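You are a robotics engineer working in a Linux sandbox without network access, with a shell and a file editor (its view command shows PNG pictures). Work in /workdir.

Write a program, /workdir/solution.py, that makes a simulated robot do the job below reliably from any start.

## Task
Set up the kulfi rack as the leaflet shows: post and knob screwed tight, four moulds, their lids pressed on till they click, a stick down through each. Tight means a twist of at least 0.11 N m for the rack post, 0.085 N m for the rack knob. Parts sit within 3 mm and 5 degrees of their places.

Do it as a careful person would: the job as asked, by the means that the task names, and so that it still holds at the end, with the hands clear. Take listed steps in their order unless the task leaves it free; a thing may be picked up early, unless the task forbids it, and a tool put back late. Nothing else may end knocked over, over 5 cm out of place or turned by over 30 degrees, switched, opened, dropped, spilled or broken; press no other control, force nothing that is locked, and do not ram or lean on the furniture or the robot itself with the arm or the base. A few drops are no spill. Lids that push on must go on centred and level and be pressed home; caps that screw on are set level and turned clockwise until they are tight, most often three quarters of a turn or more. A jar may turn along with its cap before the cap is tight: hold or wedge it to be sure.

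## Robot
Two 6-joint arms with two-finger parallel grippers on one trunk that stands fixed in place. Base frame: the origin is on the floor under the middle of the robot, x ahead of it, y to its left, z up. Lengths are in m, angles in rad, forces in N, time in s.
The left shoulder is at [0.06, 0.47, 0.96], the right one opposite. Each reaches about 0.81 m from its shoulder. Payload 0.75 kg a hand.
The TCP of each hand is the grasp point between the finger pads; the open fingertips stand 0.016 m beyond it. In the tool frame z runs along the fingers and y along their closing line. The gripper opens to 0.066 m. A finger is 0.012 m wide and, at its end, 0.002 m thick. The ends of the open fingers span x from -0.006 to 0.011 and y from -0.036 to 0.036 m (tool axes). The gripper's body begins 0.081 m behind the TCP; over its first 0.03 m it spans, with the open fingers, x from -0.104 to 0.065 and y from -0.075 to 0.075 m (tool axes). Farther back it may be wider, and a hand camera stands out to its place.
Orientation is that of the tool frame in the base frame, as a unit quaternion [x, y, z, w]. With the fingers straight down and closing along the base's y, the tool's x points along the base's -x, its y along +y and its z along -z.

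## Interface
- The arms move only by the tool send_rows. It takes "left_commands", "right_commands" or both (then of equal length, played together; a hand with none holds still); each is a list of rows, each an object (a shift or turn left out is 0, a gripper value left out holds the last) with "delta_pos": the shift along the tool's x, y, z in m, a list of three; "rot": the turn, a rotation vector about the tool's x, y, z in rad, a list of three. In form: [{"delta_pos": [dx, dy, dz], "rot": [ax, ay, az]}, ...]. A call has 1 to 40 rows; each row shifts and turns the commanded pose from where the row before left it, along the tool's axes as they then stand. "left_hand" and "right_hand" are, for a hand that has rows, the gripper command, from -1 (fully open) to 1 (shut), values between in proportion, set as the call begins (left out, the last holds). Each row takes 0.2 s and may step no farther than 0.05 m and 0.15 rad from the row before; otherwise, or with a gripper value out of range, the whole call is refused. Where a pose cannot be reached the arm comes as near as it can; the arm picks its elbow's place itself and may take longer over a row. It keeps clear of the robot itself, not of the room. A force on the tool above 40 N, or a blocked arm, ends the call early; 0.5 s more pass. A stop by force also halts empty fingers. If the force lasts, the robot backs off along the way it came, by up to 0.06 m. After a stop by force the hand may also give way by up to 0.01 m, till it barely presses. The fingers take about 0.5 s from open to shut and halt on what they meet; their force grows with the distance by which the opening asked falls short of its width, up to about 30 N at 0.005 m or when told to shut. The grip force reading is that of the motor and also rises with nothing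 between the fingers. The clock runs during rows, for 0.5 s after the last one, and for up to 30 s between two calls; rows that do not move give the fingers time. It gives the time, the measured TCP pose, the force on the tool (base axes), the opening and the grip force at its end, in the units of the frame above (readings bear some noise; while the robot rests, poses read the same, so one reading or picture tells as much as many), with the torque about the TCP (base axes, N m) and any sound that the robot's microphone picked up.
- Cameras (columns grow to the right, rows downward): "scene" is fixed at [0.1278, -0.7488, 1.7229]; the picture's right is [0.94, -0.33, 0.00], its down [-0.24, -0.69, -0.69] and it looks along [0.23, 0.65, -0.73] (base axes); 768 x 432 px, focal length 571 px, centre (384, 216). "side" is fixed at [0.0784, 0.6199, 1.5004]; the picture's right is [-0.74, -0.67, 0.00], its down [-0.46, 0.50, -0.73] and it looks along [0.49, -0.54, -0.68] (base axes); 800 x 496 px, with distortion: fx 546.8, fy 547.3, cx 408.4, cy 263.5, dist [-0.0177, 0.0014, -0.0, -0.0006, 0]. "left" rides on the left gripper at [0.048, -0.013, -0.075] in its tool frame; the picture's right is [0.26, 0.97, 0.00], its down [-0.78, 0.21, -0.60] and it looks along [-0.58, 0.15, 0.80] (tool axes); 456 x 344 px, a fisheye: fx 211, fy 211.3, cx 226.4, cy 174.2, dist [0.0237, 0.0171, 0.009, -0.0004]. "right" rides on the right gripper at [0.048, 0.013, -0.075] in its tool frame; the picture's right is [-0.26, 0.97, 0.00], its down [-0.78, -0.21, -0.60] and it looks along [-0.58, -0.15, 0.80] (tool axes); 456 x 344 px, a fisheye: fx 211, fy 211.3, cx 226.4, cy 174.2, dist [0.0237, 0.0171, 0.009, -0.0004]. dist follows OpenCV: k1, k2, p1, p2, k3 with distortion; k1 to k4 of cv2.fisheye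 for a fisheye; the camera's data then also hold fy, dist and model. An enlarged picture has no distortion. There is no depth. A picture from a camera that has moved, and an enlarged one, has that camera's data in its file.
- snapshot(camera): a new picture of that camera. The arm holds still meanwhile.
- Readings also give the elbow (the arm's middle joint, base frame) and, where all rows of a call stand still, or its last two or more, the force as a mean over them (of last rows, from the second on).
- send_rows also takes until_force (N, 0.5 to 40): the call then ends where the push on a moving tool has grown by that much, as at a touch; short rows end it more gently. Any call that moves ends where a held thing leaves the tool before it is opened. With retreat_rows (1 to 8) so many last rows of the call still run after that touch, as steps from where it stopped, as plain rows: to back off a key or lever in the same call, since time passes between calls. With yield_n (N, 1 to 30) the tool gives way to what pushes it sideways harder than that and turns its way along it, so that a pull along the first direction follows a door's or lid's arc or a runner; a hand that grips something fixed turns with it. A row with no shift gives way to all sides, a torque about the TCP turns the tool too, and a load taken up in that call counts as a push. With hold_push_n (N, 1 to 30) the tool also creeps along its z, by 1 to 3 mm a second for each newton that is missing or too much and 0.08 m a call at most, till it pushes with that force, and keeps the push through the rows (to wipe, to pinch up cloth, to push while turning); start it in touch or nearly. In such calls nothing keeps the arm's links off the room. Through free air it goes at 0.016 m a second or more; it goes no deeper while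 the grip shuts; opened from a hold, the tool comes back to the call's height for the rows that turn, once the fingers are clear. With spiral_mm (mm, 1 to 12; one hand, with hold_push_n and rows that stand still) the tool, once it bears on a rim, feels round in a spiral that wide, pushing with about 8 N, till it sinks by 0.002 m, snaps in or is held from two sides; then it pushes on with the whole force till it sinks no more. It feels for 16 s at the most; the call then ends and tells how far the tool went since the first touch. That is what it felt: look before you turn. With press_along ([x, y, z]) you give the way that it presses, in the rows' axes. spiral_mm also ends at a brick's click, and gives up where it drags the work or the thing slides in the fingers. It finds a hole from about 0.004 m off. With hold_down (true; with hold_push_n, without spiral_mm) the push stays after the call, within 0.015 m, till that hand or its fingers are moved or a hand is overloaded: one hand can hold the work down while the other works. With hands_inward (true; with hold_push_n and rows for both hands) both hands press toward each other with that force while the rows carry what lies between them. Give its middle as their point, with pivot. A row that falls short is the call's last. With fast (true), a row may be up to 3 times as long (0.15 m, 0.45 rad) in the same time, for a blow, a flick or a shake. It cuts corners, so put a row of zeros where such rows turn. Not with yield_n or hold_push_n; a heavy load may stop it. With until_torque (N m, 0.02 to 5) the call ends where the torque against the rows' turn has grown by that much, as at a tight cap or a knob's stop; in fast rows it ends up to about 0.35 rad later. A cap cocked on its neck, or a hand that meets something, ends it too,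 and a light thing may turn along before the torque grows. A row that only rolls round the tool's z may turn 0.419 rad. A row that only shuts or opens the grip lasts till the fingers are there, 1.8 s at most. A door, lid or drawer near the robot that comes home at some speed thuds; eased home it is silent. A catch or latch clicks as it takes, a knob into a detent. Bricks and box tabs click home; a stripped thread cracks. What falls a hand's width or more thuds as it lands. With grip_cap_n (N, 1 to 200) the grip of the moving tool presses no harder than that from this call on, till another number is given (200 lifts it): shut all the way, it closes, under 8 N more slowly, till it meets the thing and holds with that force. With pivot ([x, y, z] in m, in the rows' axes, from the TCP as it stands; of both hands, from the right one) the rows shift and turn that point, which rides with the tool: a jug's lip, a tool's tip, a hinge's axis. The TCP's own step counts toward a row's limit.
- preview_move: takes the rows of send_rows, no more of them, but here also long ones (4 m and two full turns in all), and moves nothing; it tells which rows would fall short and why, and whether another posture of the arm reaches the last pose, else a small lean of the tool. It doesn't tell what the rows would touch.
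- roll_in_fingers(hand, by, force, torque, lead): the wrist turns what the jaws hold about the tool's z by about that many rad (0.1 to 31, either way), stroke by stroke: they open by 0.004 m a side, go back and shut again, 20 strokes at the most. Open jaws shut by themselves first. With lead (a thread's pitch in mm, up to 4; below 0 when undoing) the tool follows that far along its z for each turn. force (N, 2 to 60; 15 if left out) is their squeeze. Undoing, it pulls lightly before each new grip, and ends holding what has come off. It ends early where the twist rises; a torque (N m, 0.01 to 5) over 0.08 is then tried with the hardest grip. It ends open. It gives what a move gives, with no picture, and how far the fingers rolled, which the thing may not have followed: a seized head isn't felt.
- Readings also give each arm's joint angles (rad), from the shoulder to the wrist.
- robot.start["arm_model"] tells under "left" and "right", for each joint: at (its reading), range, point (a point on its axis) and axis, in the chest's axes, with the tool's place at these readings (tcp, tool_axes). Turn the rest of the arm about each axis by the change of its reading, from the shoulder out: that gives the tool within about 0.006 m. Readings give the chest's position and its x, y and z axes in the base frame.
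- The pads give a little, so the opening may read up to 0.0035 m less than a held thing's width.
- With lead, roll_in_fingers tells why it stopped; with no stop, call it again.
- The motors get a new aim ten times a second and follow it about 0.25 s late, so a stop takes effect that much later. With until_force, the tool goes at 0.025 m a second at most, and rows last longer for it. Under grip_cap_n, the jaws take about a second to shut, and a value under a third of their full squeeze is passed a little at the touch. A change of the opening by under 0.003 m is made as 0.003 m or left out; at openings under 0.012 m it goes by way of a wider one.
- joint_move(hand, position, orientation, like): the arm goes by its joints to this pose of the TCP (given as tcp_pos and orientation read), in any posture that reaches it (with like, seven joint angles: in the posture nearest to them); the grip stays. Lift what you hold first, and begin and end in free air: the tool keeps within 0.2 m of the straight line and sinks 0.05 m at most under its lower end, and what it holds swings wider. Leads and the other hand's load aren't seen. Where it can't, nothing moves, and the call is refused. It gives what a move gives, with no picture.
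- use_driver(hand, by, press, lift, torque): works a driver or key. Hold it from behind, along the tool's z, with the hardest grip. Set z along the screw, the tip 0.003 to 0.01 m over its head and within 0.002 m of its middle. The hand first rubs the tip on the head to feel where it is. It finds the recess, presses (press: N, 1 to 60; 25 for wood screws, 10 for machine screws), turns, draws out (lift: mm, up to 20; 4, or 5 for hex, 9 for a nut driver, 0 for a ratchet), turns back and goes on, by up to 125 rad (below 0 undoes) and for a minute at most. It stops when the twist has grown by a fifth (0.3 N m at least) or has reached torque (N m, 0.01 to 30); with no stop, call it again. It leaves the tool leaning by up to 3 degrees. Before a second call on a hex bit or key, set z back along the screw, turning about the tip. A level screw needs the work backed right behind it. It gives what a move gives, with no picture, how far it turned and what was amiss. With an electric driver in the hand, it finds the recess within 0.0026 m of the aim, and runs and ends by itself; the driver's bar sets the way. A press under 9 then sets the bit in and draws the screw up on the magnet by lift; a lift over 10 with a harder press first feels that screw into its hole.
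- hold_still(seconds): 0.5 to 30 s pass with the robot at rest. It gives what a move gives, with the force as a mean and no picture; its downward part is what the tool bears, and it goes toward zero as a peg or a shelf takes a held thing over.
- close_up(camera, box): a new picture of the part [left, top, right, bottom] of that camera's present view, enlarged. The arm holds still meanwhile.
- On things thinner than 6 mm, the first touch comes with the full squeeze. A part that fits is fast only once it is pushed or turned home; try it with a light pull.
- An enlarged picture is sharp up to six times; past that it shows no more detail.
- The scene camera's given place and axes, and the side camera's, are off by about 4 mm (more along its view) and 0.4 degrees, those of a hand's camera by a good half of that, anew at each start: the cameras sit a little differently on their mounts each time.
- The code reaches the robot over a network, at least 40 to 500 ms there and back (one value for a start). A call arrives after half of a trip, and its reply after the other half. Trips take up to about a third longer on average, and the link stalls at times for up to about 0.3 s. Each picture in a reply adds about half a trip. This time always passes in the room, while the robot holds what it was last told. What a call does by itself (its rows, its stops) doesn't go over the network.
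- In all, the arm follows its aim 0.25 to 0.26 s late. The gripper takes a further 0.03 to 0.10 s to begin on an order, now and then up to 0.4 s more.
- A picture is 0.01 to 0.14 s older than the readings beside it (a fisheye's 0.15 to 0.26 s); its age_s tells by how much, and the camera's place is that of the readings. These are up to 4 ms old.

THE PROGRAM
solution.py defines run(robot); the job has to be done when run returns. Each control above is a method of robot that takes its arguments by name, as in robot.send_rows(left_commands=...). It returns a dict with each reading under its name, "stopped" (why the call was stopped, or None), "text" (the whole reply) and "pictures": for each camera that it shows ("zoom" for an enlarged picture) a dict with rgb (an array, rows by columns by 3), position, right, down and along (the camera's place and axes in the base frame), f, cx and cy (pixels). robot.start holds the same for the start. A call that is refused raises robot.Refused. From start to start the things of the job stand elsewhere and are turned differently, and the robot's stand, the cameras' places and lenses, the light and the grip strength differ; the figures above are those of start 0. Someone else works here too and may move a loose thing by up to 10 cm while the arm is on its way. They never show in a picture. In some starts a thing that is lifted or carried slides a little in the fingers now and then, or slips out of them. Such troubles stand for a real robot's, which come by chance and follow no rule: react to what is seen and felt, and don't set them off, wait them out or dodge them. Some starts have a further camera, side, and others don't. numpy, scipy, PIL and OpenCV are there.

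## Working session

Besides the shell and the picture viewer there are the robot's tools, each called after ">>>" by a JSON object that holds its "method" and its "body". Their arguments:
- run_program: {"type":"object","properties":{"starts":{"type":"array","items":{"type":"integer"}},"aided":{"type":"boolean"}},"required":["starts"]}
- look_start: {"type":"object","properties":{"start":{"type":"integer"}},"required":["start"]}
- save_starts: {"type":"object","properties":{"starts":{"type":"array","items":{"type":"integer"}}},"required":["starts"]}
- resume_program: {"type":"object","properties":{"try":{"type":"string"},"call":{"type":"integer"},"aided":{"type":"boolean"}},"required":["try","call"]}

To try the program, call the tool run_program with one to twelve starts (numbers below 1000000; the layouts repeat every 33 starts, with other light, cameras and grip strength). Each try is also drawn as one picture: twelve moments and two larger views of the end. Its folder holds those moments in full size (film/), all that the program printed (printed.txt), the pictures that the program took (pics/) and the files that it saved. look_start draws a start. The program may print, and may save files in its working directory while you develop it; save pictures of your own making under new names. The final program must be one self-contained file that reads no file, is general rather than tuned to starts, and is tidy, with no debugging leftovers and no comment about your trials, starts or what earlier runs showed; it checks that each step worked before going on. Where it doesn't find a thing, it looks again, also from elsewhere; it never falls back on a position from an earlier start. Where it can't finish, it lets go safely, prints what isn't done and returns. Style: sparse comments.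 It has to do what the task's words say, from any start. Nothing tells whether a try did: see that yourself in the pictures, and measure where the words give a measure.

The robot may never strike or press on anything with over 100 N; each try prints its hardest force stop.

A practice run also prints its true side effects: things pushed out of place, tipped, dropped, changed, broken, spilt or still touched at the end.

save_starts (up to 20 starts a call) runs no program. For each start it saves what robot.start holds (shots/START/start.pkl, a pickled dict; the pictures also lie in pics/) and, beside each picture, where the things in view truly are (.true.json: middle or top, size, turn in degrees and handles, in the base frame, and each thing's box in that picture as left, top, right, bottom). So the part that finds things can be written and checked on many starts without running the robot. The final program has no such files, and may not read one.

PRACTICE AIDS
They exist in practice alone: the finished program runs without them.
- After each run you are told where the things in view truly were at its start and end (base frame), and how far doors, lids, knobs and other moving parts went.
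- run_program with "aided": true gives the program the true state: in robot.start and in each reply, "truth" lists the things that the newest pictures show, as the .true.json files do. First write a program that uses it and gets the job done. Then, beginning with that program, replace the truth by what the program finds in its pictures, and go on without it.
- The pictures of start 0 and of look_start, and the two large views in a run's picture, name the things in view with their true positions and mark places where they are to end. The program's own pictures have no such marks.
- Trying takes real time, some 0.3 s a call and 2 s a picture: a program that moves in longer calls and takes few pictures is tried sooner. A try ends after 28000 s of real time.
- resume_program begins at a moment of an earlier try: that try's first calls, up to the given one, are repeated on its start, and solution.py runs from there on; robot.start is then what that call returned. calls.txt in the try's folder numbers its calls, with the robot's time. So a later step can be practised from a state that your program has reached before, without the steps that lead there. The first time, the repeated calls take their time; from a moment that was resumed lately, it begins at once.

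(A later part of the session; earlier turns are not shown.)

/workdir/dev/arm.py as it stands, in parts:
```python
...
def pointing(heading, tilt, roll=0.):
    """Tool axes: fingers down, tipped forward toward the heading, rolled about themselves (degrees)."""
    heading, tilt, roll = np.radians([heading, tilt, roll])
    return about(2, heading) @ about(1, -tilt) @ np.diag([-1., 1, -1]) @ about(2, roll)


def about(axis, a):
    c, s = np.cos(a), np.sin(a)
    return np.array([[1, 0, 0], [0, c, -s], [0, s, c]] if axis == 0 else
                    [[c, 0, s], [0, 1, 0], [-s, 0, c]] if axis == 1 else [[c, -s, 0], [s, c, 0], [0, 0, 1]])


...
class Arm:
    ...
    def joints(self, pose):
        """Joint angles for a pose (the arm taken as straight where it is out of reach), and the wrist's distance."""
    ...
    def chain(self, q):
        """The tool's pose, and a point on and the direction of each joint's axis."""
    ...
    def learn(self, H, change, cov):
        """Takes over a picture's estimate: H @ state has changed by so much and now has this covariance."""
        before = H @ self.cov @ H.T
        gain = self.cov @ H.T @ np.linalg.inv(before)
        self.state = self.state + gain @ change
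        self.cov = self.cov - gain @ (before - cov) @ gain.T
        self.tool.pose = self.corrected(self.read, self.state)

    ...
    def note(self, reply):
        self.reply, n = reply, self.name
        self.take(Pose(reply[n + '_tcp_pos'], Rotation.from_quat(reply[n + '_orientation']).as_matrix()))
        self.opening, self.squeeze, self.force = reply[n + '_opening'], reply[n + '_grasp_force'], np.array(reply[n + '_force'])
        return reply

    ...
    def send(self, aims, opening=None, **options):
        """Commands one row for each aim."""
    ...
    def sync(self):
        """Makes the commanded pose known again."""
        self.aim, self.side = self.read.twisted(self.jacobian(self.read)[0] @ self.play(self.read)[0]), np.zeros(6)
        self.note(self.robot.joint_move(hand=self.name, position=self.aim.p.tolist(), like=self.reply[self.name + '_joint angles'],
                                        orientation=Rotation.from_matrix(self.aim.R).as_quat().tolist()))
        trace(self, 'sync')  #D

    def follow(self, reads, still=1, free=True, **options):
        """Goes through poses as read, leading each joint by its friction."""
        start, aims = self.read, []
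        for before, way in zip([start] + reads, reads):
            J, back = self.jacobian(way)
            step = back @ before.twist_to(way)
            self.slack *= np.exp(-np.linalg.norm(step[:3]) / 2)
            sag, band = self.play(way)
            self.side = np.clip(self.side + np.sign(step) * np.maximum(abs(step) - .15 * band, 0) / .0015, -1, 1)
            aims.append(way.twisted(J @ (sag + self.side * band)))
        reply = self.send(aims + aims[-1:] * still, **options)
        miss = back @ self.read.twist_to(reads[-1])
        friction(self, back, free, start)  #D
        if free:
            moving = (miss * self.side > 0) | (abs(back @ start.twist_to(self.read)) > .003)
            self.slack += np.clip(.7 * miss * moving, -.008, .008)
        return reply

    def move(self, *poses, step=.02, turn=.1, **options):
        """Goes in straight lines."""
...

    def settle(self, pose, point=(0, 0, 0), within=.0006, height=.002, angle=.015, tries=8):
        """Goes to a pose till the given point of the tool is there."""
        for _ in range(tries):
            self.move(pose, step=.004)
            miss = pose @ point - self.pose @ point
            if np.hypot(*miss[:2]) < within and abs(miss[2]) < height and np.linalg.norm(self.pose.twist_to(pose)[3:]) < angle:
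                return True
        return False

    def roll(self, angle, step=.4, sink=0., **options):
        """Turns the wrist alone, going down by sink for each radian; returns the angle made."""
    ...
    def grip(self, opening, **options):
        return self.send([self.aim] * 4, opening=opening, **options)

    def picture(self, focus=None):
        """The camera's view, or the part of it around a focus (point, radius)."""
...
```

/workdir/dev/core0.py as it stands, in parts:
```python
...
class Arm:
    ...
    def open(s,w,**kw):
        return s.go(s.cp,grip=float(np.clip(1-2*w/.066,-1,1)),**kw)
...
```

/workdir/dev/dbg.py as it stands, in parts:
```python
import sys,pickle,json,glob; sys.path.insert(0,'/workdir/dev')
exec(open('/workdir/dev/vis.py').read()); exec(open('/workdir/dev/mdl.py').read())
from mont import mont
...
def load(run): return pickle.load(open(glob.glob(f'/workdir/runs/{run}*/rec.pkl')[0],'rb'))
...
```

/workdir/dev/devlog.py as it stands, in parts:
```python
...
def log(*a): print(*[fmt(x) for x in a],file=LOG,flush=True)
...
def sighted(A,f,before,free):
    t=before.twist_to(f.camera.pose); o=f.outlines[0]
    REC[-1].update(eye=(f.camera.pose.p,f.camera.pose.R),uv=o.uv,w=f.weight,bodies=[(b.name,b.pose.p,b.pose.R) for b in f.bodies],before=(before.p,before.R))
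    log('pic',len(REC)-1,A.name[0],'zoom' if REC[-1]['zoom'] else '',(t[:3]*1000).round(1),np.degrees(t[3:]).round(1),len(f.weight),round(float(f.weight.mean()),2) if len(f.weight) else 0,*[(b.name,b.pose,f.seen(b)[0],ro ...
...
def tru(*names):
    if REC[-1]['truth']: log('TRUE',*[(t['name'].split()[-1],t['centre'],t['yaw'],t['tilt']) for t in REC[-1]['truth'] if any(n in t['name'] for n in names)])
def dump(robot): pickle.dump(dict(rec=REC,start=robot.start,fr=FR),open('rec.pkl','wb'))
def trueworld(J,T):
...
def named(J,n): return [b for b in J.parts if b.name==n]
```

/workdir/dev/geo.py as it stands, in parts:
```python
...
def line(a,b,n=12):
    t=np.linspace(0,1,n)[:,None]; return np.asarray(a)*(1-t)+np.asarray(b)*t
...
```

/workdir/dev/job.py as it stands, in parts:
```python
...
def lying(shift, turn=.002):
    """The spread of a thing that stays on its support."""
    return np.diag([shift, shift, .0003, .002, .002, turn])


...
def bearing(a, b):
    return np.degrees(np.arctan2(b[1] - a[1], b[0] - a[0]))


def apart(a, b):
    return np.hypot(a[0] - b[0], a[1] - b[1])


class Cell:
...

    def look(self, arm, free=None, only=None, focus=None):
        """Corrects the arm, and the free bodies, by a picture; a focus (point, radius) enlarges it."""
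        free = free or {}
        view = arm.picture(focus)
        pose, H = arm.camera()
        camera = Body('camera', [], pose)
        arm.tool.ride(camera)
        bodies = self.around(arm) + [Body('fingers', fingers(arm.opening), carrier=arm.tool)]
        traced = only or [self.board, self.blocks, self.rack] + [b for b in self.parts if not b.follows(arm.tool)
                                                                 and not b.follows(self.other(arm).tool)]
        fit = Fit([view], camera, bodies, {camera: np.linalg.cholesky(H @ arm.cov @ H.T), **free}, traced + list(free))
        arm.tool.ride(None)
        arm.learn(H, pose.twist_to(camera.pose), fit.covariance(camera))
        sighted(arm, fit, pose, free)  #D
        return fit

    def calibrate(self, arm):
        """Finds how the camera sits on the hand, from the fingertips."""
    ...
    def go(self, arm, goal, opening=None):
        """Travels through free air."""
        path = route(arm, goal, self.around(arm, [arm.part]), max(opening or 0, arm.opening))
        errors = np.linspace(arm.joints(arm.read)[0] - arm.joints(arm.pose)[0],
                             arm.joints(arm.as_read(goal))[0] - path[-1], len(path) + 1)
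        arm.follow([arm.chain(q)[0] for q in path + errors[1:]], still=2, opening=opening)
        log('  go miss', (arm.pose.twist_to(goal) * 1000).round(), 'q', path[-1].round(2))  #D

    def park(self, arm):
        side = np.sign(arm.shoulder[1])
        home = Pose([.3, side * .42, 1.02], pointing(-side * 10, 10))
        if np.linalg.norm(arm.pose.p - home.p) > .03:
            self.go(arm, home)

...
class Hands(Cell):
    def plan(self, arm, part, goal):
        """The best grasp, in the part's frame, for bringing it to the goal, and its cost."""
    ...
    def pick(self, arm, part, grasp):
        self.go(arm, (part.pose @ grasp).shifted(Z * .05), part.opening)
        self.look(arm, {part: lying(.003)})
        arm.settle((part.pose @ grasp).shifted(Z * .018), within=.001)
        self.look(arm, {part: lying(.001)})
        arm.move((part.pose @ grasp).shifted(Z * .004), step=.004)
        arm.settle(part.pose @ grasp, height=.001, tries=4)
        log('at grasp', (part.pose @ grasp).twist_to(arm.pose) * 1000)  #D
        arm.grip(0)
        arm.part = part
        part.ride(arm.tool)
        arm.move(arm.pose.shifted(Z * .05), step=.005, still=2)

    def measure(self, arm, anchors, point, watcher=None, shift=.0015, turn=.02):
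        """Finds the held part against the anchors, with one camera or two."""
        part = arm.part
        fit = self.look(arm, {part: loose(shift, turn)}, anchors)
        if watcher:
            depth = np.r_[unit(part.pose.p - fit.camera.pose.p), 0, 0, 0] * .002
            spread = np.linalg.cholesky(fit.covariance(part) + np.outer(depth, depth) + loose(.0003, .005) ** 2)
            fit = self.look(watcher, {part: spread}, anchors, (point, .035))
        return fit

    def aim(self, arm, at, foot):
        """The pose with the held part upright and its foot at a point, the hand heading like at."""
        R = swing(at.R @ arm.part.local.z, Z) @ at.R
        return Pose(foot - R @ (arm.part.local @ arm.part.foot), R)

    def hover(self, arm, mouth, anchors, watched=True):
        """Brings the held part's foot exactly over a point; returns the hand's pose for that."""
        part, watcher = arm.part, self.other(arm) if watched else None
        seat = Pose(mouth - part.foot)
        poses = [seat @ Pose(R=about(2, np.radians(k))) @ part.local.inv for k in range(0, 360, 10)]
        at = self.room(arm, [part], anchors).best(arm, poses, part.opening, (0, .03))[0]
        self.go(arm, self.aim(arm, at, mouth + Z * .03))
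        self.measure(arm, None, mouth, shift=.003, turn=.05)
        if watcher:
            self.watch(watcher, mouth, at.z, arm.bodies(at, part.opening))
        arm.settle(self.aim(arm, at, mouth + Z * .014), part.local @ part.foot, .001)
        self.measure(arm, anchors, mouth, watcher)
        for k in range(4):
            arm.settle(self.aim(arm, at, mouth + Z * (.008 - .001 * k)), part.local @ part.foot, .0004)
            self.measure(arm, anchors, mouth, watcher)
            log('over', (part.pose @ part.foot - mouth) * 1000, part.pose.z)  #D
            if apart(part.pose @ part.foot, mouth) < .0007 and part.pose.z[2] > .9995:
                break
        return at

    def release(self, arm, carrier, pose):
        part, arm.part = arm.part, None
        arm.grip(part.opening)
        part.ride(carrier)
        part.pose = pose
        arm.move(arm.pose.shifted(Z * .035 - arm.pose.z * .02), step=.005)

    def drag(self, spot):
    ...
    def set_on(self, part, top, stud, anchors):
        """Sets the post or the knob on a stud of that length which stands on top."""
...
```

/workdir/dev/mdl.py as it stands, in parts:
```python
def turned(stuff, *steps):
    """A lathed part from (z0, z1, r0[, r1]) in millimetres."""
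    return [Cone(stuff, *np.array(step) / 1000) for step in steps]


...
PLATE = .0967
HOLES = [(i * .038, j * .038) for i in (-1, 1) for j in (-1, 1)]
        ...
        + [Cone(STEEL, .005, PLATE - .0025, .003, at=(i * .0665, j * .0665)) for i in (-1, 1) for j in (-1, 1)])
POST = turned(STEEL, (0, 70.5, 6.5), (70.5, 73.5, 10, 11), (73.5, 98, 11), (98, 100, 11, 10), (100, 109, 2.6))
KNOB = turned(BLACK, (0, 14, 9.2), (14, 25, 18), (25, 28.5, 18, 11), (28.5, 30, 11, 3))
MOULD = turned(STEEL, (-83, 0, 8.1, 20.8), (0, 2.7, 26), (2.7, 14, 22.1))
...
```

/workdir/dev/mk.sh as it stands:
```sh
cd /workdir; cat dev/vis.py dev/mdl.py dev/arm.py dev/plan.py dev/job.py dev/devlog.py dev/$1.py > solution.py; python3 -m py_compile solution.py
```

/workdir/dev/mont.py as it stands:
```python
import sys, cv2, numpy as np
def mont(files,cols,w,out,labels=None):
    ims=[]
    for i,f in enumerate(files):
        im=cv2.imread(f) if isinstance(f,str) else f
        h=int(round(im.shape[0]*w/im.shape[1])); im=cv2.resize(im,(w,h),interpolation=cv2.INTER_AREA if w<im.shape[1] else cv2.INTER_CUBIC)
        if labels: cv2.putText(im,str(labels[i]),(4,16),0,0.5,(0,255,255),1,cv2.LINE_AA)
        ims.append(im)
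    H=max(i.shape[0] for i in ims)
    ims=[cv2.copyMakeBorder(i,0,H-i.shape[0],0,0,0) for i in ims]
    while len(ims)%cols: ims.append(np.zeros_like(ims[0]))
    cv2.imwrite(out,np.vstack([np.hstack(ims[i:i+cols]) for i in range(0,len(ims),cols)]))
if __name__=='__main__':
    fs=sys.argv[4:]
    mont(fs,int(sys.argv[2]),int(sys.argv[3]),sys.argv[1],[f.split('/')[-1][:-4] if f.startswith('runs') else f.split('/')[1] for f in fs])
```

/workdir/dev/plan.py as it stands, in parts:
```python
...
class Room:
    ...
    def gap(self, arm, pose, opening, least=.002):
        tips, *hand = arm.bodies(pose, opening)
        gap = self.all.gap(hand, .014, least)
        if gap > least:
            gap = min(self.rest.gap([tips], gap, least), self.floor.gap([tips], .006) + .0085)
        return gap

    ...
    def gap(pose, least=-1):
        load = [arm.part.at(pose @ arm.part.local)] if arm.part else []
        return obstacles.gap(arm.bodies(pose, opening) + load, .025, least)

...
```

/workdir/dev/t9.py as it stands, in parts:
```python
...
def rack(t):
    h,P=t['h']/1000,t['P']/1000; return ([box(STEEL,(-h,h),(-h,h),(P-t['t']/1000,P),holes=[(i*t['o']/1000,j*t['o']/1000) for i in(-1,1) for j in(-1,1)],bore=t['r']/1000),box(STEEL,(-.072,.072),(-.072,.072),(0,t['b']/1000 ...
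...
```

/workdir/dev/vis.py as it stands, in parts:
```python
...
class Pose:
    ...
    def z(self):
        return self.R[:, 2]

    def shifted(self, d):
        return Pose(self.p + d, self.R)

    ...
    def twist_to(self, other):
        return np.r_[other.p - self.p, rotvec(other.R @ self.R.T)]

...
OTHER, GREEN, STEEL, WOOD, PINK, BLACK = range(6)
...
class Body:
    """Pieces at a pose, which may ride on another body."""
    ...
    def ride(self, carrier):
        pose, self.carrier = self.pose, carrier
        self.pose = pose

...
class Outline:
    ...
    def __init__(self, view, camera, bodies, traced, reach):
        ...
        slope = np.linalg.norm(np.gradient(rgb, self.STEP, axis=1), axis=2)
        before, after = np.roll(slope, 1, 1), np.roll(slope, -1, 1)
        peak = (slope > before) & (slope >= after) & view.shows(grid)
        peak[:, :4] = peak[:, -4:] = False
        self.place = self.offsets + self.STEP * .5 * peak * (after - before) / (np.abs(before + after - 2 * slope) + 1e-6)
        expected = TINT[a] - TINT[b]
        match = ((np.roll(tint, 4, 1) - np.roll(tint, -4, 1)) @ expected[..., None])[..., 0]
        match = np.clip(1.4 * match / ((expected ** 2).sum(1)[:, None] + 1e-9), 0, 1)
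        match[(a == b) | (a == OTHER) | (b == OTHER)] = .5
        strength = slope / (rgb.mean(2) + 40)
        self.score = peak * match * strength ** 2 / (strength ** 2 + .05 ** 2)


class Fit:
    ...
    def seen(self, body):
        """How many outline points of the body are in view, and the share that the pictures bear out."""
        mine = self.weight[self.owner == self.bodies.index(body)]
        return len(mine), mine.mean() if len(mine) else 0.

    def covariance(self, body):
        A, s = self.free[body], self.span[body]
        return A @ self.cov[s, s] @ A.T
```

View /tmp/a.png

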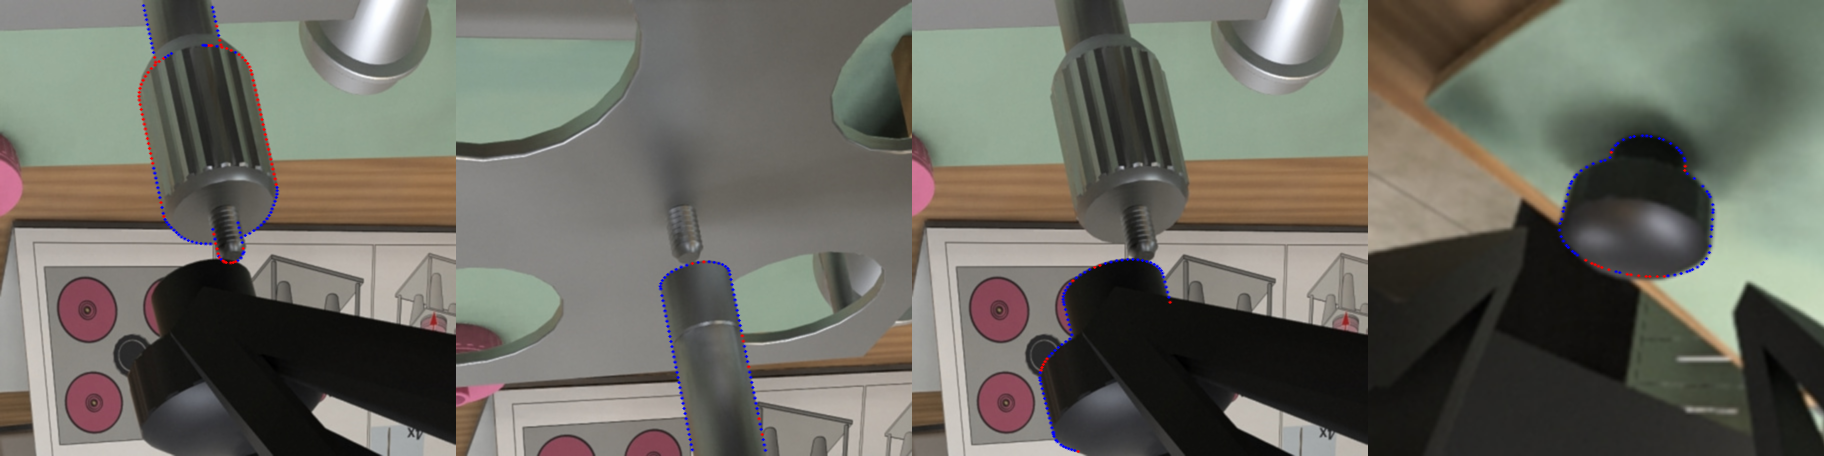

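```bash
cd /workdir; python3 - <<'E'
s=open('dev/vis.py').read()
s=s.replace("""        match[(a == b) | (a == OTHER) | (b == OTHER)] = .5
""","""        match[(a == b) | (a == OTHER) | (b == OTHER)] = .5
        match = np.maximum(match, .5 * ((a == STEEL) | (b == STEEL))[:, None])
""")
open('dev/vis.py','w').write(s)
s=open('dev/mdl.py').read()
s=s.replace("POST = turned(STEEL, (0, 70.5, 6.5), (70.5, 73.5, 10, 11), (73.5, 98, 11), (98, 100, 11, 10), (100, 109, 2.6))","POST = turned(STEEL, (0, 70.3, 6.55), (70.3, 73, 9, 11.2), (73, 97.5, 11.2), (97.5, 100, 11.2, 9.8), (100, 108.5, 2.5))")
s=s.replace("KNOB = turned(BLACK, (0, 14, 9.2), (14, 25, 18), (25, 28.5, 18, 11), (28.5, 30, 11, 3))","KNOB = turned(BLACK, (0, 15, 9.9), (15, 25.5, 18), (25.5, 28.5, 18, 11), (28.5, 30, 11, 3))")
open('dev/mdl.py','w').write(s)
E
awk '/^pic 11 /,/^pic 22 /' runs/014*/log.txt | grep -v '^pic' | cut -c1-100; python3 - <<'E'
import sys; sys.path.insert(0,'/workdir/dev')
from dbg import *
F=[f for f in load('014')['fr'] if f['arm']=='left']
for f in F[10:30]: print(f['q'][1].round(2),'moved',(f['moved']*1000).round(),'side',f['side'].round(1),'lag',(f['lag']*1000).round(),'slack',(f['slack']*1000).round())
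E
```

```text
 . 83 l send 7 [336.7 -91 952.7] lag [-1 1 -5] F [1 -2 3] Tz -0.02 op 20.6 32
 . 84 l send 2 [336.7 -90.6 950.4] lag [-1 3 -11] F [-8 15 -2] Tz -0.01 op 20.6 33
 . 85 l send 2 [336.9 -90.9 949.9] lag [0 2 -8] F [2 -2 4] Tz 0.01 op 20.6 32
 . 86 l send 2 [335.3 -90.3 948.5] lag [0 2 -8] F [1 -2 3] Tz -0.02 op 20.6 32
 . 88 l send 2 [335.7 -89.9 947.6] lag [0 4 -11] F [-4 9 -1] Tz -0.03 op 20.6 32
 . 89 l send 2 [335.3 -92.9 950.6] lag [-1 3 -12] F [-3 6 -1] Tz -0.02 op 20.6 32
 . 90 l send 2 [335.3 -91.3 948.2] lag [-1 0 -15] F [3 -5 -1] Tz 0.01 op 20.6 32
 . 92 l send 2 [335 -90 947.4] lag [-2 2 -24] F [-1 2 -4] Tz 0.04 op 20.6 31
 . 94 l send 2 [336.3 -92.2 947.2] lag [-2 1 -19] F [3 -6 1] Tz -0.01 op 20.6 32
 . 96 l send 2 [336 -91.6 946.6] lag [-2 0 -18] F [2 -5 -1] Tz 0.02 op 20.6 32
 . 97 l send 2 [335.7 -90.7 945.9] lag [-2 0 -19] F [0 -3 0] Tz 0.01 op 20.6 32
 . 98 l send 2 [336.8 -90.3 946] lag [-2 3 -19] F [-4 10 -4] Tz -0.05 op 20.6 32
 . 100 l send 2 [337.1 -90.3 946.5] lag [-1 4 -18] F [-4 12 -4] Tz -0.03 op 20.6 31
 . 101 l send 2 [337.2 -91.7 947.5] lag [0 3 -13] F [2 -1 3] Tz -0.02 op 20.6 32
 . 102 l send 2 [335.6 -90.7 945.3] lag [0 2 -10] F [-3 5 1] Tz -0.01 op 20.6 33
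 . 104 l send 2 [335.9 -91.3 945.7] lag [-1 4 -14] F [-6 12 -1] Tz -0.02 op 20.6 32
over [0.8 -0.3 8.9] [-0.003 0.001 1]
 . 106 l send 2 [336.7 -91.9 945.1] lag [1 2 -10] F [-2 6 1] Tz 0.01 op 20.6 33
 . 108 l send 2 [334.2 -91.8 944.1] lag [-1 0 -10] F [-1 0 2] Tz 0.02 op 20.6 32
 . 109 l send 2 [335.7 -90.7 943.5] lag [-3 0 -11] F [1 -3 2] Tz 0.02 op 20.6 32
 . 110 l send 2 [335.2 -89.9 942.4] lag [-4 2 -13] F [-4 9 -2] Tz 0.11 op 20.6 32
 . 112 l send 2 [338.2 -90.9 946.2] lag [-2 3 -13] F [-7 13 -3] Tz -0.03 op 20.6 32
 . 113 l send 2 [335.7 -90.4 942.4] lag [-2 1 -10] F [2 -4 2] Tz -0.01 op 20.6 32
 . 114 l send 2 [337.2 -91 946] lag [-2 3 -12] F [-6 14 -3] Tz -0.04 op 20.6 32
 . 115 l send 2 [336.1 -90.6 941.4] lag [-1 2 -11] F [2 -4 3] Tz -0.03 op 20.6 32
over [0.64 0.67 4.81] [-0.002 -0.001 1]
 . 118 l send 2 [336.4 -90.5 942] lag [-1 4 -15] F [-6 13 -2] Tz 0 op 20.6 32
 . 119 l send 2 [336.7 -90.7 943.8] lag [-1 4 -14] F [-6 12 -2] Tz 0.03 op 20.6 32
 . 121 l send 2 [336.6 -90.9 944] lag [0 4 -11] F [-4 9 -1] Tz 0.04 op 20.6 32
 . 122 l send 2 [336.2 -91.8 943.4] lag [1 3 -10] F [3 -3 3] Tz 0.02 op 20.6 32
 . 123 l send 2 [334.5 -91.2 941.9] lag [-1 2 -10] F [-3 5 -1] Tz 0.02 op 20.6 32
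 . 125 l send 2 [335.8 -91.7 942.8] lag [-3 2 -12] F [1 -1 2] Tz 0 op 20.6 32
 . 126 l send 2 [336 -91.7 942.7] lag [-3 2 -14] F [-5 8 -1] Tz 0.03 op 20.6 32
 . 127 l send 2 [337 -90.8 943.3] lag [-3 2 -13] F [-6 12 -2] Tz 0.04 op 20.6 32
over [1.59 0.62 6.63] [-0.002 -0.005 1]
 . 130 l send 2 [336.5 -90 938.7] lag [-1 2 -12] F [2 -5 3] Tz -0.1 op 20.6 32
 . 131 l send 2 [337.2 -91.1 943.4] lag [0 4 -13] F [-6 14 -3] Tz 0.01 op 20.6 32
 . 132 l send 2 [336.1 -90.6 939.1] lag [0 2 -12] F [2 -4 3] Tz -0.03 op 20.6 32
 . 134 l send 2 [336.4 -90.9 941.2] lag [0 4 -15] F [-6 12 -4] Tz 0.06 op 20.6 32
 . 135 l send 2 [336.6 -90.8 941.3] lag [1 3 -12] F [3 -5 3] Tz -0.01 op 20.6 32
 . 136 l send 2 [335.9 -91.2 940.8] lag [1 3 -12] F [2 -5 3] Tz -0.05 op 20.6 32
over [0.4 -0.21 4.13] [0 -0.002 1]
 . 141 l send 9 [335.2 -91.5 936.4] lag [0 3 -9] F [1 -3 3] Tz -0.02 op 20.6 32
foot [-1.1 -0.5 7.5]
 . 143 l send 9 [335.3 -92.1 933.1] lag [0 2 -7] F [0 2 5] Tz -0.03 op 20.6 32
foot [-0.8 -1.5 4.13]
0.77 moved [-0.  0.  1. -8.  7.  0.] side [-1.   1.   0.9 -1.   0.4 -0.8] lag [ -3. -10.  -5.   3.  -4.  -3.] slack [ 0.  3. -4. -1.  3. -2.]
0.77 moved [-3.  0.  2. 17. -2. -7.] side [-1.   1.   0.4  1.  -1.  -0.6] lag [ -1. -10. -10.  -7. -10.   5.] slack [-1.  3. -4.  3.  1. -2.]
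0.77 moved [  1.   1.  -8. -18.  -5.  16.] side [-0.3  1.  -1.  -1.  -1.   1. ] lag [ -0. -11. -12.  -1.  -6.  -0.] slack [-1.  3. -4. -5. -0.  4.]
0.77 moved [ -0.  -0.   6.   7.   1. -10.] side [ 0.1  0.4  0.7  1.   1.  -1. ] lag [  0. -23.  -4.   0.   4.  -2.] slack [-1.  3. -1. -0.  2. -1.]
0.77 moved [ 0. -1.  0.  0.  8.  1.] side [ 0.5 -0.1 -0.1  0.5  1.   0.4] lag [  2. -31. -11.  -1.  -1.   3.] slack [ 0.  3. -2. -1.  4.  1.]
0.78 moved [ -1.  -1.   6.  -1. -22.   0.] side [ 0.6 -0.1  1.  -1.  -1.   1. ] lag [  3. -28.  -2.  -6.  -4.  10.] slack [ 0.  1. -4. -1.  1.  2.]
0.77 moved [-0. -0.  1.  2.  2. -3.] side [ 1.  -0.1  1.  -1.   1.   1. ] lag [  5. -28.  -3.  -9.   4.  17.] slack [ 1.  1. -3. -3.  4.  6.]
0.77 moved [  3.  -1.   2. -15.   4.  23.] side [ 1.  -0.1  1.  -1.   1.   1. ] lag [  3. -27.  -5.   2.   2.  -1.] slack [ 2.  1. -3. -6.  5. 11.]
0.77 moved [ 0.  1. -1.  9.  1. -9.] side [ 0.1  0.1  0.1  1.   0.2 -1. ] lag [ -0. -24.  -9.   5.  -3.  -5.] slack [ 1.  1. -3.  1.  4.  3.]
0.77 moved [ 1. -1.  0. -3. -1.  0.] side [-0.9  0.1  0.1  1.  -1.  -1. ] lag [ -3. -22.  -9.   9.  -7. -10.] slack [ 1.  2. -3.  3.  4. -1.]
0.78 moved [ -2.   1.  -3.   8.  -4. -11.] side [-1.   0.4  0.   1.  -1.  -1. ] lag [ -3. -15.  -6.   4.  -5.  -3.] slack [-1.  5. -3.  6.  2. -5.]
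0.77 moved [-1. -1.  6. -4.  2.  7.] side [-1.   0.4  0.9 -1.  -0.3  1. ] lag [ -2. -13.  -5.   1.  -3.  -0.] slack [-1.  6. -2.  3.  3. -1.]
0.78 moved [ 0.  1. -1. -2. -3.  3.] side [-0.8  0.4 -0.8 -1.  -0.3  0.1] lag [ -2. -12. -17.   3.  -0.  -7.] slack [-1.  8. -4.  3.  3. -3.]
0.78 moved [ -3.   1.   2.  11.  -8. -18.] side [-0.9  0.4  0.6 -1.  -1.  -1. ] lag [ -1. -12.  -6. -11.  -0.  10.] slack [-1.  9. -6.  3.  3. -3.]
0.78 moved [ -0.  -1.   2. -18.   4.  17.] side [ 0.2  0.4  0.6 -1.   1.   1. ] lag [  2. -12.  -8.  -0.   8.   6.] slack [-1.  9. -5. -5.  7.  5.]
0.78 moved [3. 1. 0. 2. 2. 3.] side [1.  0.4 0.2 1.  1.  0.1] lag [  2. -12. -11.   6.   7.  -1.] slack [ 1. 10. -5. -0.  8.  4.]
0.78 moved [-0. -0.  2.  0.  3. -1.] side [ 0.9  0.4 -0.3  1.   1.  -1. ] lag [  2. -11. -16.   9.   4.  -6.] slack [ 1. 10. -5.  3.  8.  1.]
0.78 moved [  0.   1. -11.  17.   3. -10.] side [ 0.9  0.4 -1.   1.  -0.5 -1. ] lag [  2. -12. -12.  -5.  -4.   2.] slack [ 1. 10. -8.  6.  8. -2.]
0.78 moved [ -1.  -0.  12. -14.  -7.  10.] side [ 0.6  0.4  1.  -1.  -1.   1. ] lag [  2. -12.  -6.  -2.  -3.   3.] slack [ 1. 10. -3. -2.  4.  3.]
0.78 moved [  1.   0. -12.   6.  11.  -8.] side [ 0.6  0.4 -1.   0.1 -0.  -0.8] lag [  1. -12.  -9.  -4.  -9.   3.] slack [ 1. 10. -6. -0.  6.  1.]
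```

```bash
cd /workdir; cat > dev/e7.py <<'E'
def run(robot):
    J=Hands(robot); L=J.left; L.sync(); J.right.sync(); trueworld(J,robot.start['truth'])
    J.go(L,Pose([.335,-.02,.96],pointing(-60,40)))
    q0=L.joints(L.aim)[0]; r0=L.joints(L.read)[0]; D=[]
    amp=np.array([.8,3,1.5,1.5,1.5,1.5])*1e-3
    for k in list(range(0,12))+list(range(12,-14,-1))+list(range(-14,4)):
        L.send([L.chain(q0+amp*k)[0]]*2); a=L.joints(L.read)[0]; ja=np.array(L.reply['left_joint angles'])[[0,1,3,4,5,6]]
        L.note(robot.hold_still(seconds=1.)); D.append((amp*k+q0-r0,a-r0,L.joints(L.read)[0]-r0,ja))
    pickle.dump(D,open('id.pkl','wb'))
E
sh dev/mk.sh e7; cat dev/plot.py
```

```text
import numpy as np,cv2
COL=[(0,0,0),(0,0,255),(255,0,0),(0,150,0),(200,0,200),(0,150,200)]
def plot(series,w=600,h=220,title='',xs=None):
    im=np.full((h,w,3),255,np.uint8); lo=min(np.min(s) for s in series); hi=max(np.max(s) for s in series); hi+=1e-9; pad=(hi-lo)*.05; lo-=pad; hi+=pad
    st=10**np.floor(np.log10((hi-lo)/3)); st*=1 if (hi-lo)/st<8 else 2 if (hi-lo)/st<16 else 5
    yy=lambda v:int(h-1-(v-lo)/(hi-lo)*(h-1))
    for v in np.arange(np.ceil(lo/st)*st,hi,st): cv2.line(im,(30,yy(v)),(w,yy(v)),(220,220,220),1); cv2.putText(im,f'{v:.3g}',(0,yy(v)+4),0,.35,(0,0,0),1,cv2.LINE_AA)
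    for s,c in zip(series,COL):
        x=np.arange(len(s)) if xs is None else np.asarray(xs); x=(x-x.min())/(x.max()-x.min())
        p=[(int(32+(w-36)*a),yy(v)) for a,v in zip(x,s)]
        if xs is None: cv2.polylines(im,[np.array(p)],False,c,1,cv2.LINE_AA)
        for a in p: cv2.circle(im,a,1,c,-1)
    cv2.putText(im,title,(40,12),0,.4,(0,0,0),1,cv2.LINE_AA); return im
```

>>> {"method": "run_program", "body": {"starts": [12], "aided": true}}

```text
start 12: the program ran to its end; ended at 185 s after 115 calls; force stops 0; side effects: none; picture: runs/015_start12/film.png
truly, at the start (base frame, m): kulfi mould middle [0.436, 0.03, 0.775], turned -90.0 degrees; bamboo stick middle [0.529, -0.3, 0.809], turned -90.0 degrees; kulfi mould middle [0.436, 0.105, 0.775], turned -90.0 degrees; bamboo stick middle [0.529, -0.335, 0.809], turned -90.0 degrees; kulfi mould middle [0.436, 0.18, 0.775], turned -90.0 degrees; bamboo stick middle [0.529, -0.37, 0.809], turned -90.0 degrees; kulfi mould middle [0.436, 0.255, 0.775], turned -90.0 degrees; bamboo stick middle [0.529, -0.405, 0.809], turned -90.0 degrees; rack post middle [0.304, 0.08, 0.796], turned -90.0 degrees; rack knob middle [0.28, 0.262, 0.757], turned 83.0 degrees; mould lid middle [0.43, -0.46, 0.753], turned 113.0 degrees; mould lid middle [0.394, -0.365, 0.753], turned 91.0 degrees; mould lid middle [0.593, -0.113, 0.753], turned 70.0 degrees; mould lid middle [0.581, -0.324, 0.753], turned 62.0 degrees; kulfi rack middle [0.469, -0.12, 0.794], turned -90.0 degrees; green parts board middle [0.419, -0.12, 0.756], turned -90.0 degrees
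truly, at the end (base frame, m): kulfi mould middle [0.436, 0.03, 0.775], turned -90.0 degrees; bamboo stick middle [0.529, -0.3, 0.809], turned -90.0 degrees; kulfi mould middle [0.436, 0.105, 0.775], turned -90.0 degrees; bamboo stick middle [0.529, -0.335, 0.809], turned -90.0 degrees; kulfi mould middle [0.436, 0.18, 0.775], turned -90.0 degrees; bamboo stick middle [0.529, -0.37, 0.809], turned -90.0 degrees; kulfi mould middle [0.436, 0.255, 0.775], turned -90.0 degrees; bamboo stick middle [0.529, -0.405, 0.809], turned -90.0 degrees; rack post middle [0.304, 0.08, 0.796], turned -90.0 degrees; rack knob middle [0.28, 0.262, 0.757], turned 83.0 degrees; mould lid middle [0.43, -0.46, 0.753], turned 113.0 degrees; mould lid middle [0.394, -0.365, 0.753], turned 91.0 degrees; mould lid middle [0.593, -0.113, 0.753], turned 70.0 degrees; mould lid middle [0.581, -0.324, 0.753], turned 62.0 degrees; kulfi rack middle [0.469, -0.12, 0.794], turned -90.0 degrees; green parts board middle [0.419, -0.12, 0.756], turned -90.0 degrees
```

```bash
cd /workdir; python3 - <<'E'
import pickle,numpy as np,cv2,glob
D=np.array(pickle.load(open(glob.glob('runs/015*/id.pkl')[0],'rb')))*1000
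ims=[]
for j in range(6):
    im=np.full((300,520,3),255,np.uint8); lo,hi=D[:,:3,j].min(),D[:,:3,j].max()
    y=lambda v:int(285-(v-lo)/(hi-lo)*270)
    for g in range(int(lo//5)*5,int(hi)+5,5): cv2.line(im,(0,y(g)),(520,y(g)),(225,225,225))
    for c,col in enumerate([(0,0,0),(0,0,255),(255,0,0)]):
        for i in range(len(D)): cv2.circle(im,(10+9*i+3*(c==2),y(D[i,c,j])),2,col,-1)
    cv2.putText(im,f'j{j} grid 5 mrad',(5,15),0,.5,(0,0,0)); ims.append(im)
cv2.imwrite('/tmp/a.png',np.vstack([np.hstack(ims[:3]),np.hstack(ims[3:])]))
E
```

```text
(no output)
```

View /tmp/a.png

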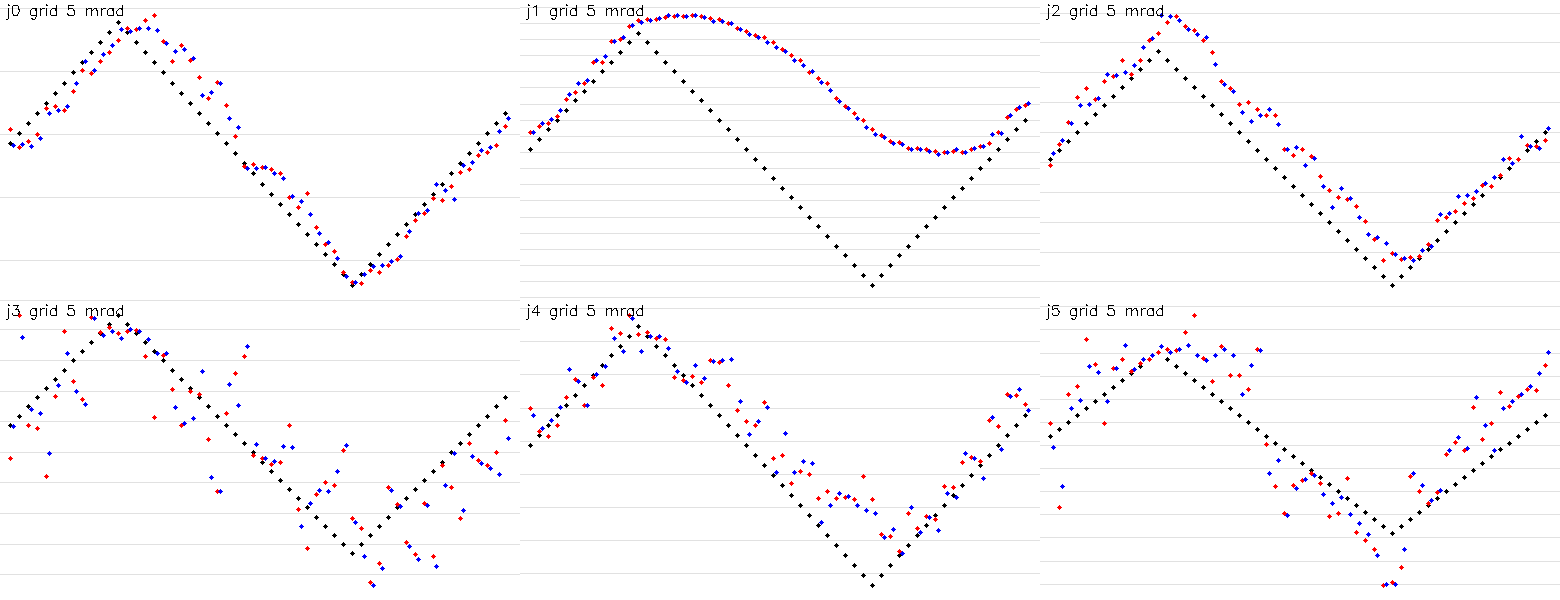

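```bash
cd /workdir; python3 - <<'E'
import pickle,numpy as np,cv2,glob
D=np.array(pickle.load(open(glob.glob('runs/015*/id.pkl')[0],'rb')))*1000
D[:,3]-=(D[:,3]-D[:,1]).mean(0)
ims=[]
for j in range(6):
    im=np.full((300,520,3),255,np.uint8); lo,hi=D[:,:4,j].min(),D[:,:4,j].max()
    y=lambda v:int(285-(v-lo)/(hi-lo)*270)
    for g in range(int(lo//5)*5,int(hi)+5,5): cv2.line(im,(0,y(g)),(520,y(g)),(225,225,225))
    for c,col in [(0,(0,0,0)),(1,(0,0,255)),(3,(0,160,0))]:
        for i in range(len(D)): cv2.circle(im,(10+9*i,y(D[i,c,j])),2,col,-1)
    cv2.putText(im,f'j{j} grid 5 mrad',(5,15),0,.5,(0,0,0)); ims.append(im)
cv2.imwrite('/tmp/a.png',np.vstack([np.hstack(ims[:3]),np.hstack(ims[3:])]))
E
sed -n 20,23p runs/015*/calls.txt | cut -c1-300
```

```text
20 33.1 s send_rows
21 35.0 s hold_still
22 36.3 s send_rows
23 38.2 s hold_still
```

View /tmp/a.png

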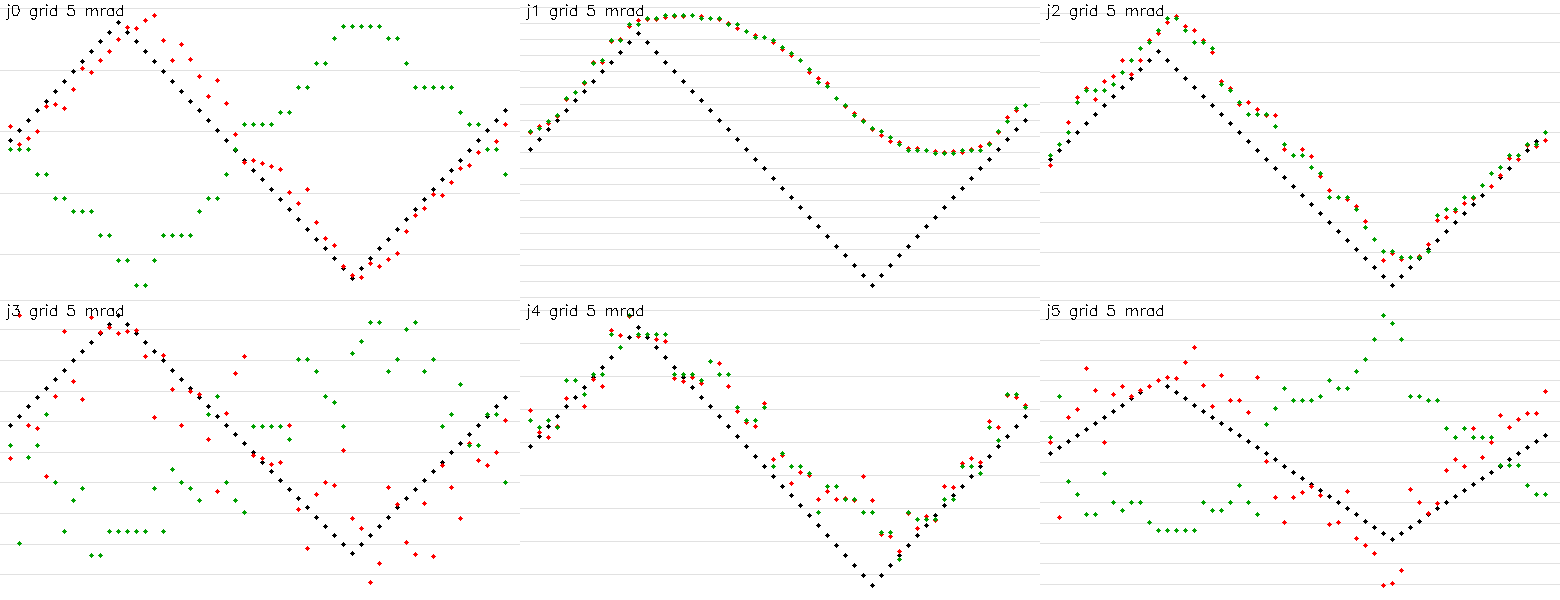

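```bash
cd /workdir
python3 - <<'E'
s=open('dev/arm.py').read()
s=s.replace("self.slack += np.clip(.7 * miss * moving, -.008, .008)","self.slack += np.clip([.35, .6, .5, .15, .3, .15] * miss * moving, -.008, .008)")
s=s.replace("within=.0006, height=.002, angle=.015, tries=8","within=.0008, height=.002, angle=.02, tries=5")
open('dev/arm.py','w').write(s)
s=open('dev/job.py').read()
s=s.replace("0, 0, 0] * .002\n","0, 0, 0] * .003\n")
a=s.index("        arm.settle(self.aim(arm, at, mouth + Z * .014)");b=s.index("    def release")
s=s[:a]+'''        for height in .014, .008, .006, .005, .005:
            arm.settle(self.aim(arm, at, mouth + Z * height), part.local @ part.foot, tries=3)
            self.measure(arm, anchors, mouth, watcher)
            log('over', (part.pose @ part.foot - mouth) * 1000, part.pose.z)  #D
            if height < .01 and apart(part.pose @ part.foot, mouth) < .001 and part.pose.z[2] > .9995:
                break
        return at

'''+s[b:]
s+='''
    def find_rack(self, arm, turn):
        """Finds the rack again after it has turned by an angle known only roughly."""
        view, before, best = arm.picture(), self.rack.pose, -1
        for a in np.arange(-turn, turn + .01, .2):
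            self.rack.pose = before @ Pose(R=about(2, a))
            fit = self.fit(arm, view, {self.rack: lying(.003, .08)})
            if fit.seen(self.rack)[1] > best:
                best, found = fit.seen(self.rack)[1], self.rack.pose
        self.rack.pose = found
        self.look(arm, {self.rack: lying(.002, .02)})

    def straddle(self, part, depth):
        """Sets the open right hand upright round the post or the knob."""
        arm = self.right
        pose = lambda: Pose(part.pose @ [0, 0, part.height + depth], pointing(bearing(arm.shoulder, part.pose.p), 0))
        self.go(arm, pose().shifted(Z * .045), part.opening)
        self.look(arm, {self.rack: lying(.003, .03)})
        arm.settle(pose().shifted(Z * .02), tries=3)
        self.look(arm)
        arm.settle(pose(), tries=3)

    def screw(self, part, depth):
        arm, made = self.right, 0
        self.park(self.left)
        self.straddle(part, depth)
        for stroke in range(8):
            arm.roll(-2.4 - arm.joints(arm.read)[0][5])
            arm.grip(0)
            for _ in range(4):
                made += arm.roll(1.2, .3, .00016)
                twist = arm.reply['right_wrist_torque'][2]
                if twist > .17:
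                    break
            arm.grip(part.opening)
            if twist > .17:
                break
        log('screwed', made, twist)  #D
        arm.roll(-arm.joints(arm.read)[0][5])
        arm.move(arm.pose.shifted(Z * .045), step=.005)
        part.local = Pose(part.local.p - Z * .004)
        self.find_rack(arm, .8)

    def offer(self, arm, holes):
        """Turns the rack by its knob till one of these holes faces the arm; returns that hole."""
        def aside(hole, turn=0):
            at = self.rack.pose @ [*hole, 0]
            return abs((bearing(self.rack.pose.p, at) - turn - bearing(self.rack.pose.p, arm.shoulder) + 180) % 360 - 180)

        if min(map(aside, holes)) > 62:
            turn = min(range(20, 271, 5), key=lambda t: max(sorted(aside(h, t) for h in holes)[:2]) + t / 50)
            self.spin(np.radians(turn))
        return min(holes, key=aside)

    def spin(self, angle):
        arm = self.right
        self.park(self.left)
        self.straddle(self.knob, .007)
        arm.roll(-angle / 2)
        arm.grip(0)
        arm.move(arm.pose.shifted(Z * .007), step=.004, free=False)
        made = arm.roll(angle, .12)
        arm.grip(self.knob.opening)
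        arm.roll(-angle / 2)
        arm.move(arm.pose.shifted(Z * .04), step=.005)
        self.rack.pose = self.rack.pose @ Pose(R=about(2, -made))
        self.find_rack(arm, .2)

    def put_mould(self, part, hole):
        arm, top = self.left, self.rack.pose @ [*hole, PLATE]
        self.pick(arm, part, self.plan(arm, part, Pose(top + Z * .012))[0])
        self.measure(arm, None, top, shift=.002, turn=.04)
        at = self.hover(arm, top, [self.rack])
        arm.move(self.aim(arm, at, top + part.foot + Z * .035), step=.004)
        self.measure(arm, [self.rack], top, self.right)
        log('foot', (part.pose.p - top) * 1000, part.pose.z)  #D
        room = self.room(arm, [part], [self.rack])
        low = next(h for h in np.arange(.002, .04, .002) if room.gap(arm, self.aim(arm, at, top + part.foot + Z * h), part.opening) > .008)
        arm.move(self.aim(arm, at, top + part.foot + Z * low), step=.002, free=False)
        log('foot', low, (part.pose.p - top) * 1000, part.pose.z)  #D
        self.release(arm, self.rack, Pose(top))

    def put_lid(self, part, mould):
        arm, top = self.right, mould.pose @ [0, 0, .014]
        self.pick(arm, part, self.plan(arm, part, Pose(top - Z * .011))[0])
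        self.measure(arm, None, top, shift=.002, turn=.04)
        at = self.hover(arm, top, [mould, self.rack])
        for h in (-.002, -.006, -.011, -.016, -.022, -.03, -.04):
            arm.move(self.aim(arm, at, top + Z * h), step=.001, free=False)
            log('foot', h, (part.pose.p - top) * 1000, part.pose.z, arm.reply['text'].count('click'))  #D
            if 'click' in arm.reply['text']:
                break
        self.measure(arm, [mould, self.rack], top, self.left)
        log('foot', (part.pose.p - top) * 1000, part.pose.z)  #D
        arm.move(arm.pose, free=False)
        self.release(arm, self.rack, Pose(top - Z * .011))

    def put_stick(self, part, lid):
        arm, top = self.right, lid.pose @ [0, 0, .022]
        self.pick(arm, part, self.plan(arm, part, Pose(top - Z * .1))[0])
        self.measure(arm, None, top, shift=.002, turn=.04)
        at = self.hover(arm, top, [lid])
        for h in (-.004, -.012, -.05, -.095, -.105):
            arm.move(self.aim(arm, at, top + Z * h), step=.002, free=False)
            log('foot', h, (part.pose.p - top) * 1000, part.pose.z)  #D
            if part.pose.p[2] - top[2] > h + .008:
                break
        self.measure(arm, [lid], top, self.left)
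        self.release(arm, self.rack, Pose(top - Z * .1))
'''
s=s.replace('''    def look(self, arm, free=None, only=None, focus=None):
        """Corrects the arm, and the free bodies, by a picture; a focus (point, radius) enlarges it."""
        free = free or {}
        view = arm.picture(focus)
        pose, H = arm.camera()
        camera = Body('camera', [], pose)
''','''    def fit(self, arm, view, free, only=None):
        pose, H = arm.camera()
        camera, tool = Body('camera', [], pose), arm.pose
''')
s=s.replace('''        arm.tool.ride(None)
        arm.learn(H, pose.twist_to(camera.pose), fit.covariance(camera))
        sighted(arm, fit, pose, free)  #D
''','''        arm.tool.carrier, arm.tool.local = None, tool
        return fit

    def look(self, arm, free=None, only=None, focus=None):
        """Corrects the arm, and the free bodies, by a picture; a focus (point, radius) enlarges it."""
        fit = self.fit(arm, arm.picture(focus), free or {}, only)
        pose, H = arm.camera()
        arm.learn(H, pose.twist_to(fit.camera.pose), fit.covariance(fit.camera))
        sighted(arm, fit, pose, free or {})  #D
''')
s=s.replace("arm.move(arm.pose.shifted(Z * .05), step=.005, still=2)\n\n    def measure","arm.move(arm.pose.shifted(Z * .06), step=.005, still=2)\n\n    def measure")
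open('dev/job.py','w').write(s)
E
cat > dev/e6.py <<'E'
def run(robot):
    J=Hands(robot)
    try: main(robot,J,J.left,J.right)
    finally: dump(robot)
def main(robot,J,L,R):
    L.sync(); R.sync(); trueworld(J,robot.start['truth']); B=J.board.pose; rack=J.rack
    post,knob=named(J,'post')[0],named(J,'knob')[0]; J.knob=knob
    J.go(R,Pose([B.p[0]-.1,B.p[1]-.2,.95],pointing(30,10))); J.calibrate(R); J.look(R)
    J.go(L,Pose([B.p[0]-.13,B.p[1]+.27,.95],pointing(-30,10))); J.calibrate(L); J.look(L)
    J.drag(np.array([.335,-.09,.742])); J.park(R)
    log('## post'); J.set_on(post,rack.pose@[0,0,PLATE],.0083,[rack]); J.screw(post,.003); tru('rack'); J.park(R)
    log('## knob'); J.set_on(knob,post.pose@[0,0,.1],.009,[post]); J.look(L); tru('rack'); J.screw(knob,.007); tru('rack'); J.park(R)
    holes=list(HOLES); moulds=sorted(named(J,'mould'),key=lambda b:-b.pose.p[1]); at={}
    for m in moulds:
        log('## mould'); h=J.offer(L,holes); holes.remove(h); at[h]=m; J.put_mould(m,h); J.look(R); tru('kulfi')
    holes=list(HOLES); lids=sorted(named(J,'lid'),key=lambda b:b.pose.p[0]); on={}; J.park(L)
    for m in lids[:2]:
        log('## lid'); h=J.offer(R,holes); holes.remove(h); on[h]=m; J.put_lid(m,at[h]); J.look(R); tru('lid')
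    holes=list(on)
    for m in sorted(named(J,'stick'),key=lambda b:b.pose.p[1])[:2]:
        log('## stick'); h=J.offer(R,holes); holes.remove(h); J.put_stick(m,on[h]); J.look(R); tru('stick')
    J.park(R); J.park(L)
E
sh dev/mk.sh e6; cat > dev/lg.sh <<'E'
# lg.sh RUN [grep -v pattern]
cat /workdir/runs/$1*/log.txt | awk '!/^ \. / || /heard|stopp/' | grep -Ev "${2:-^pic|go miss|^mount}" | cut -c1-${3:-200}
E
```

```text
(no output)
```

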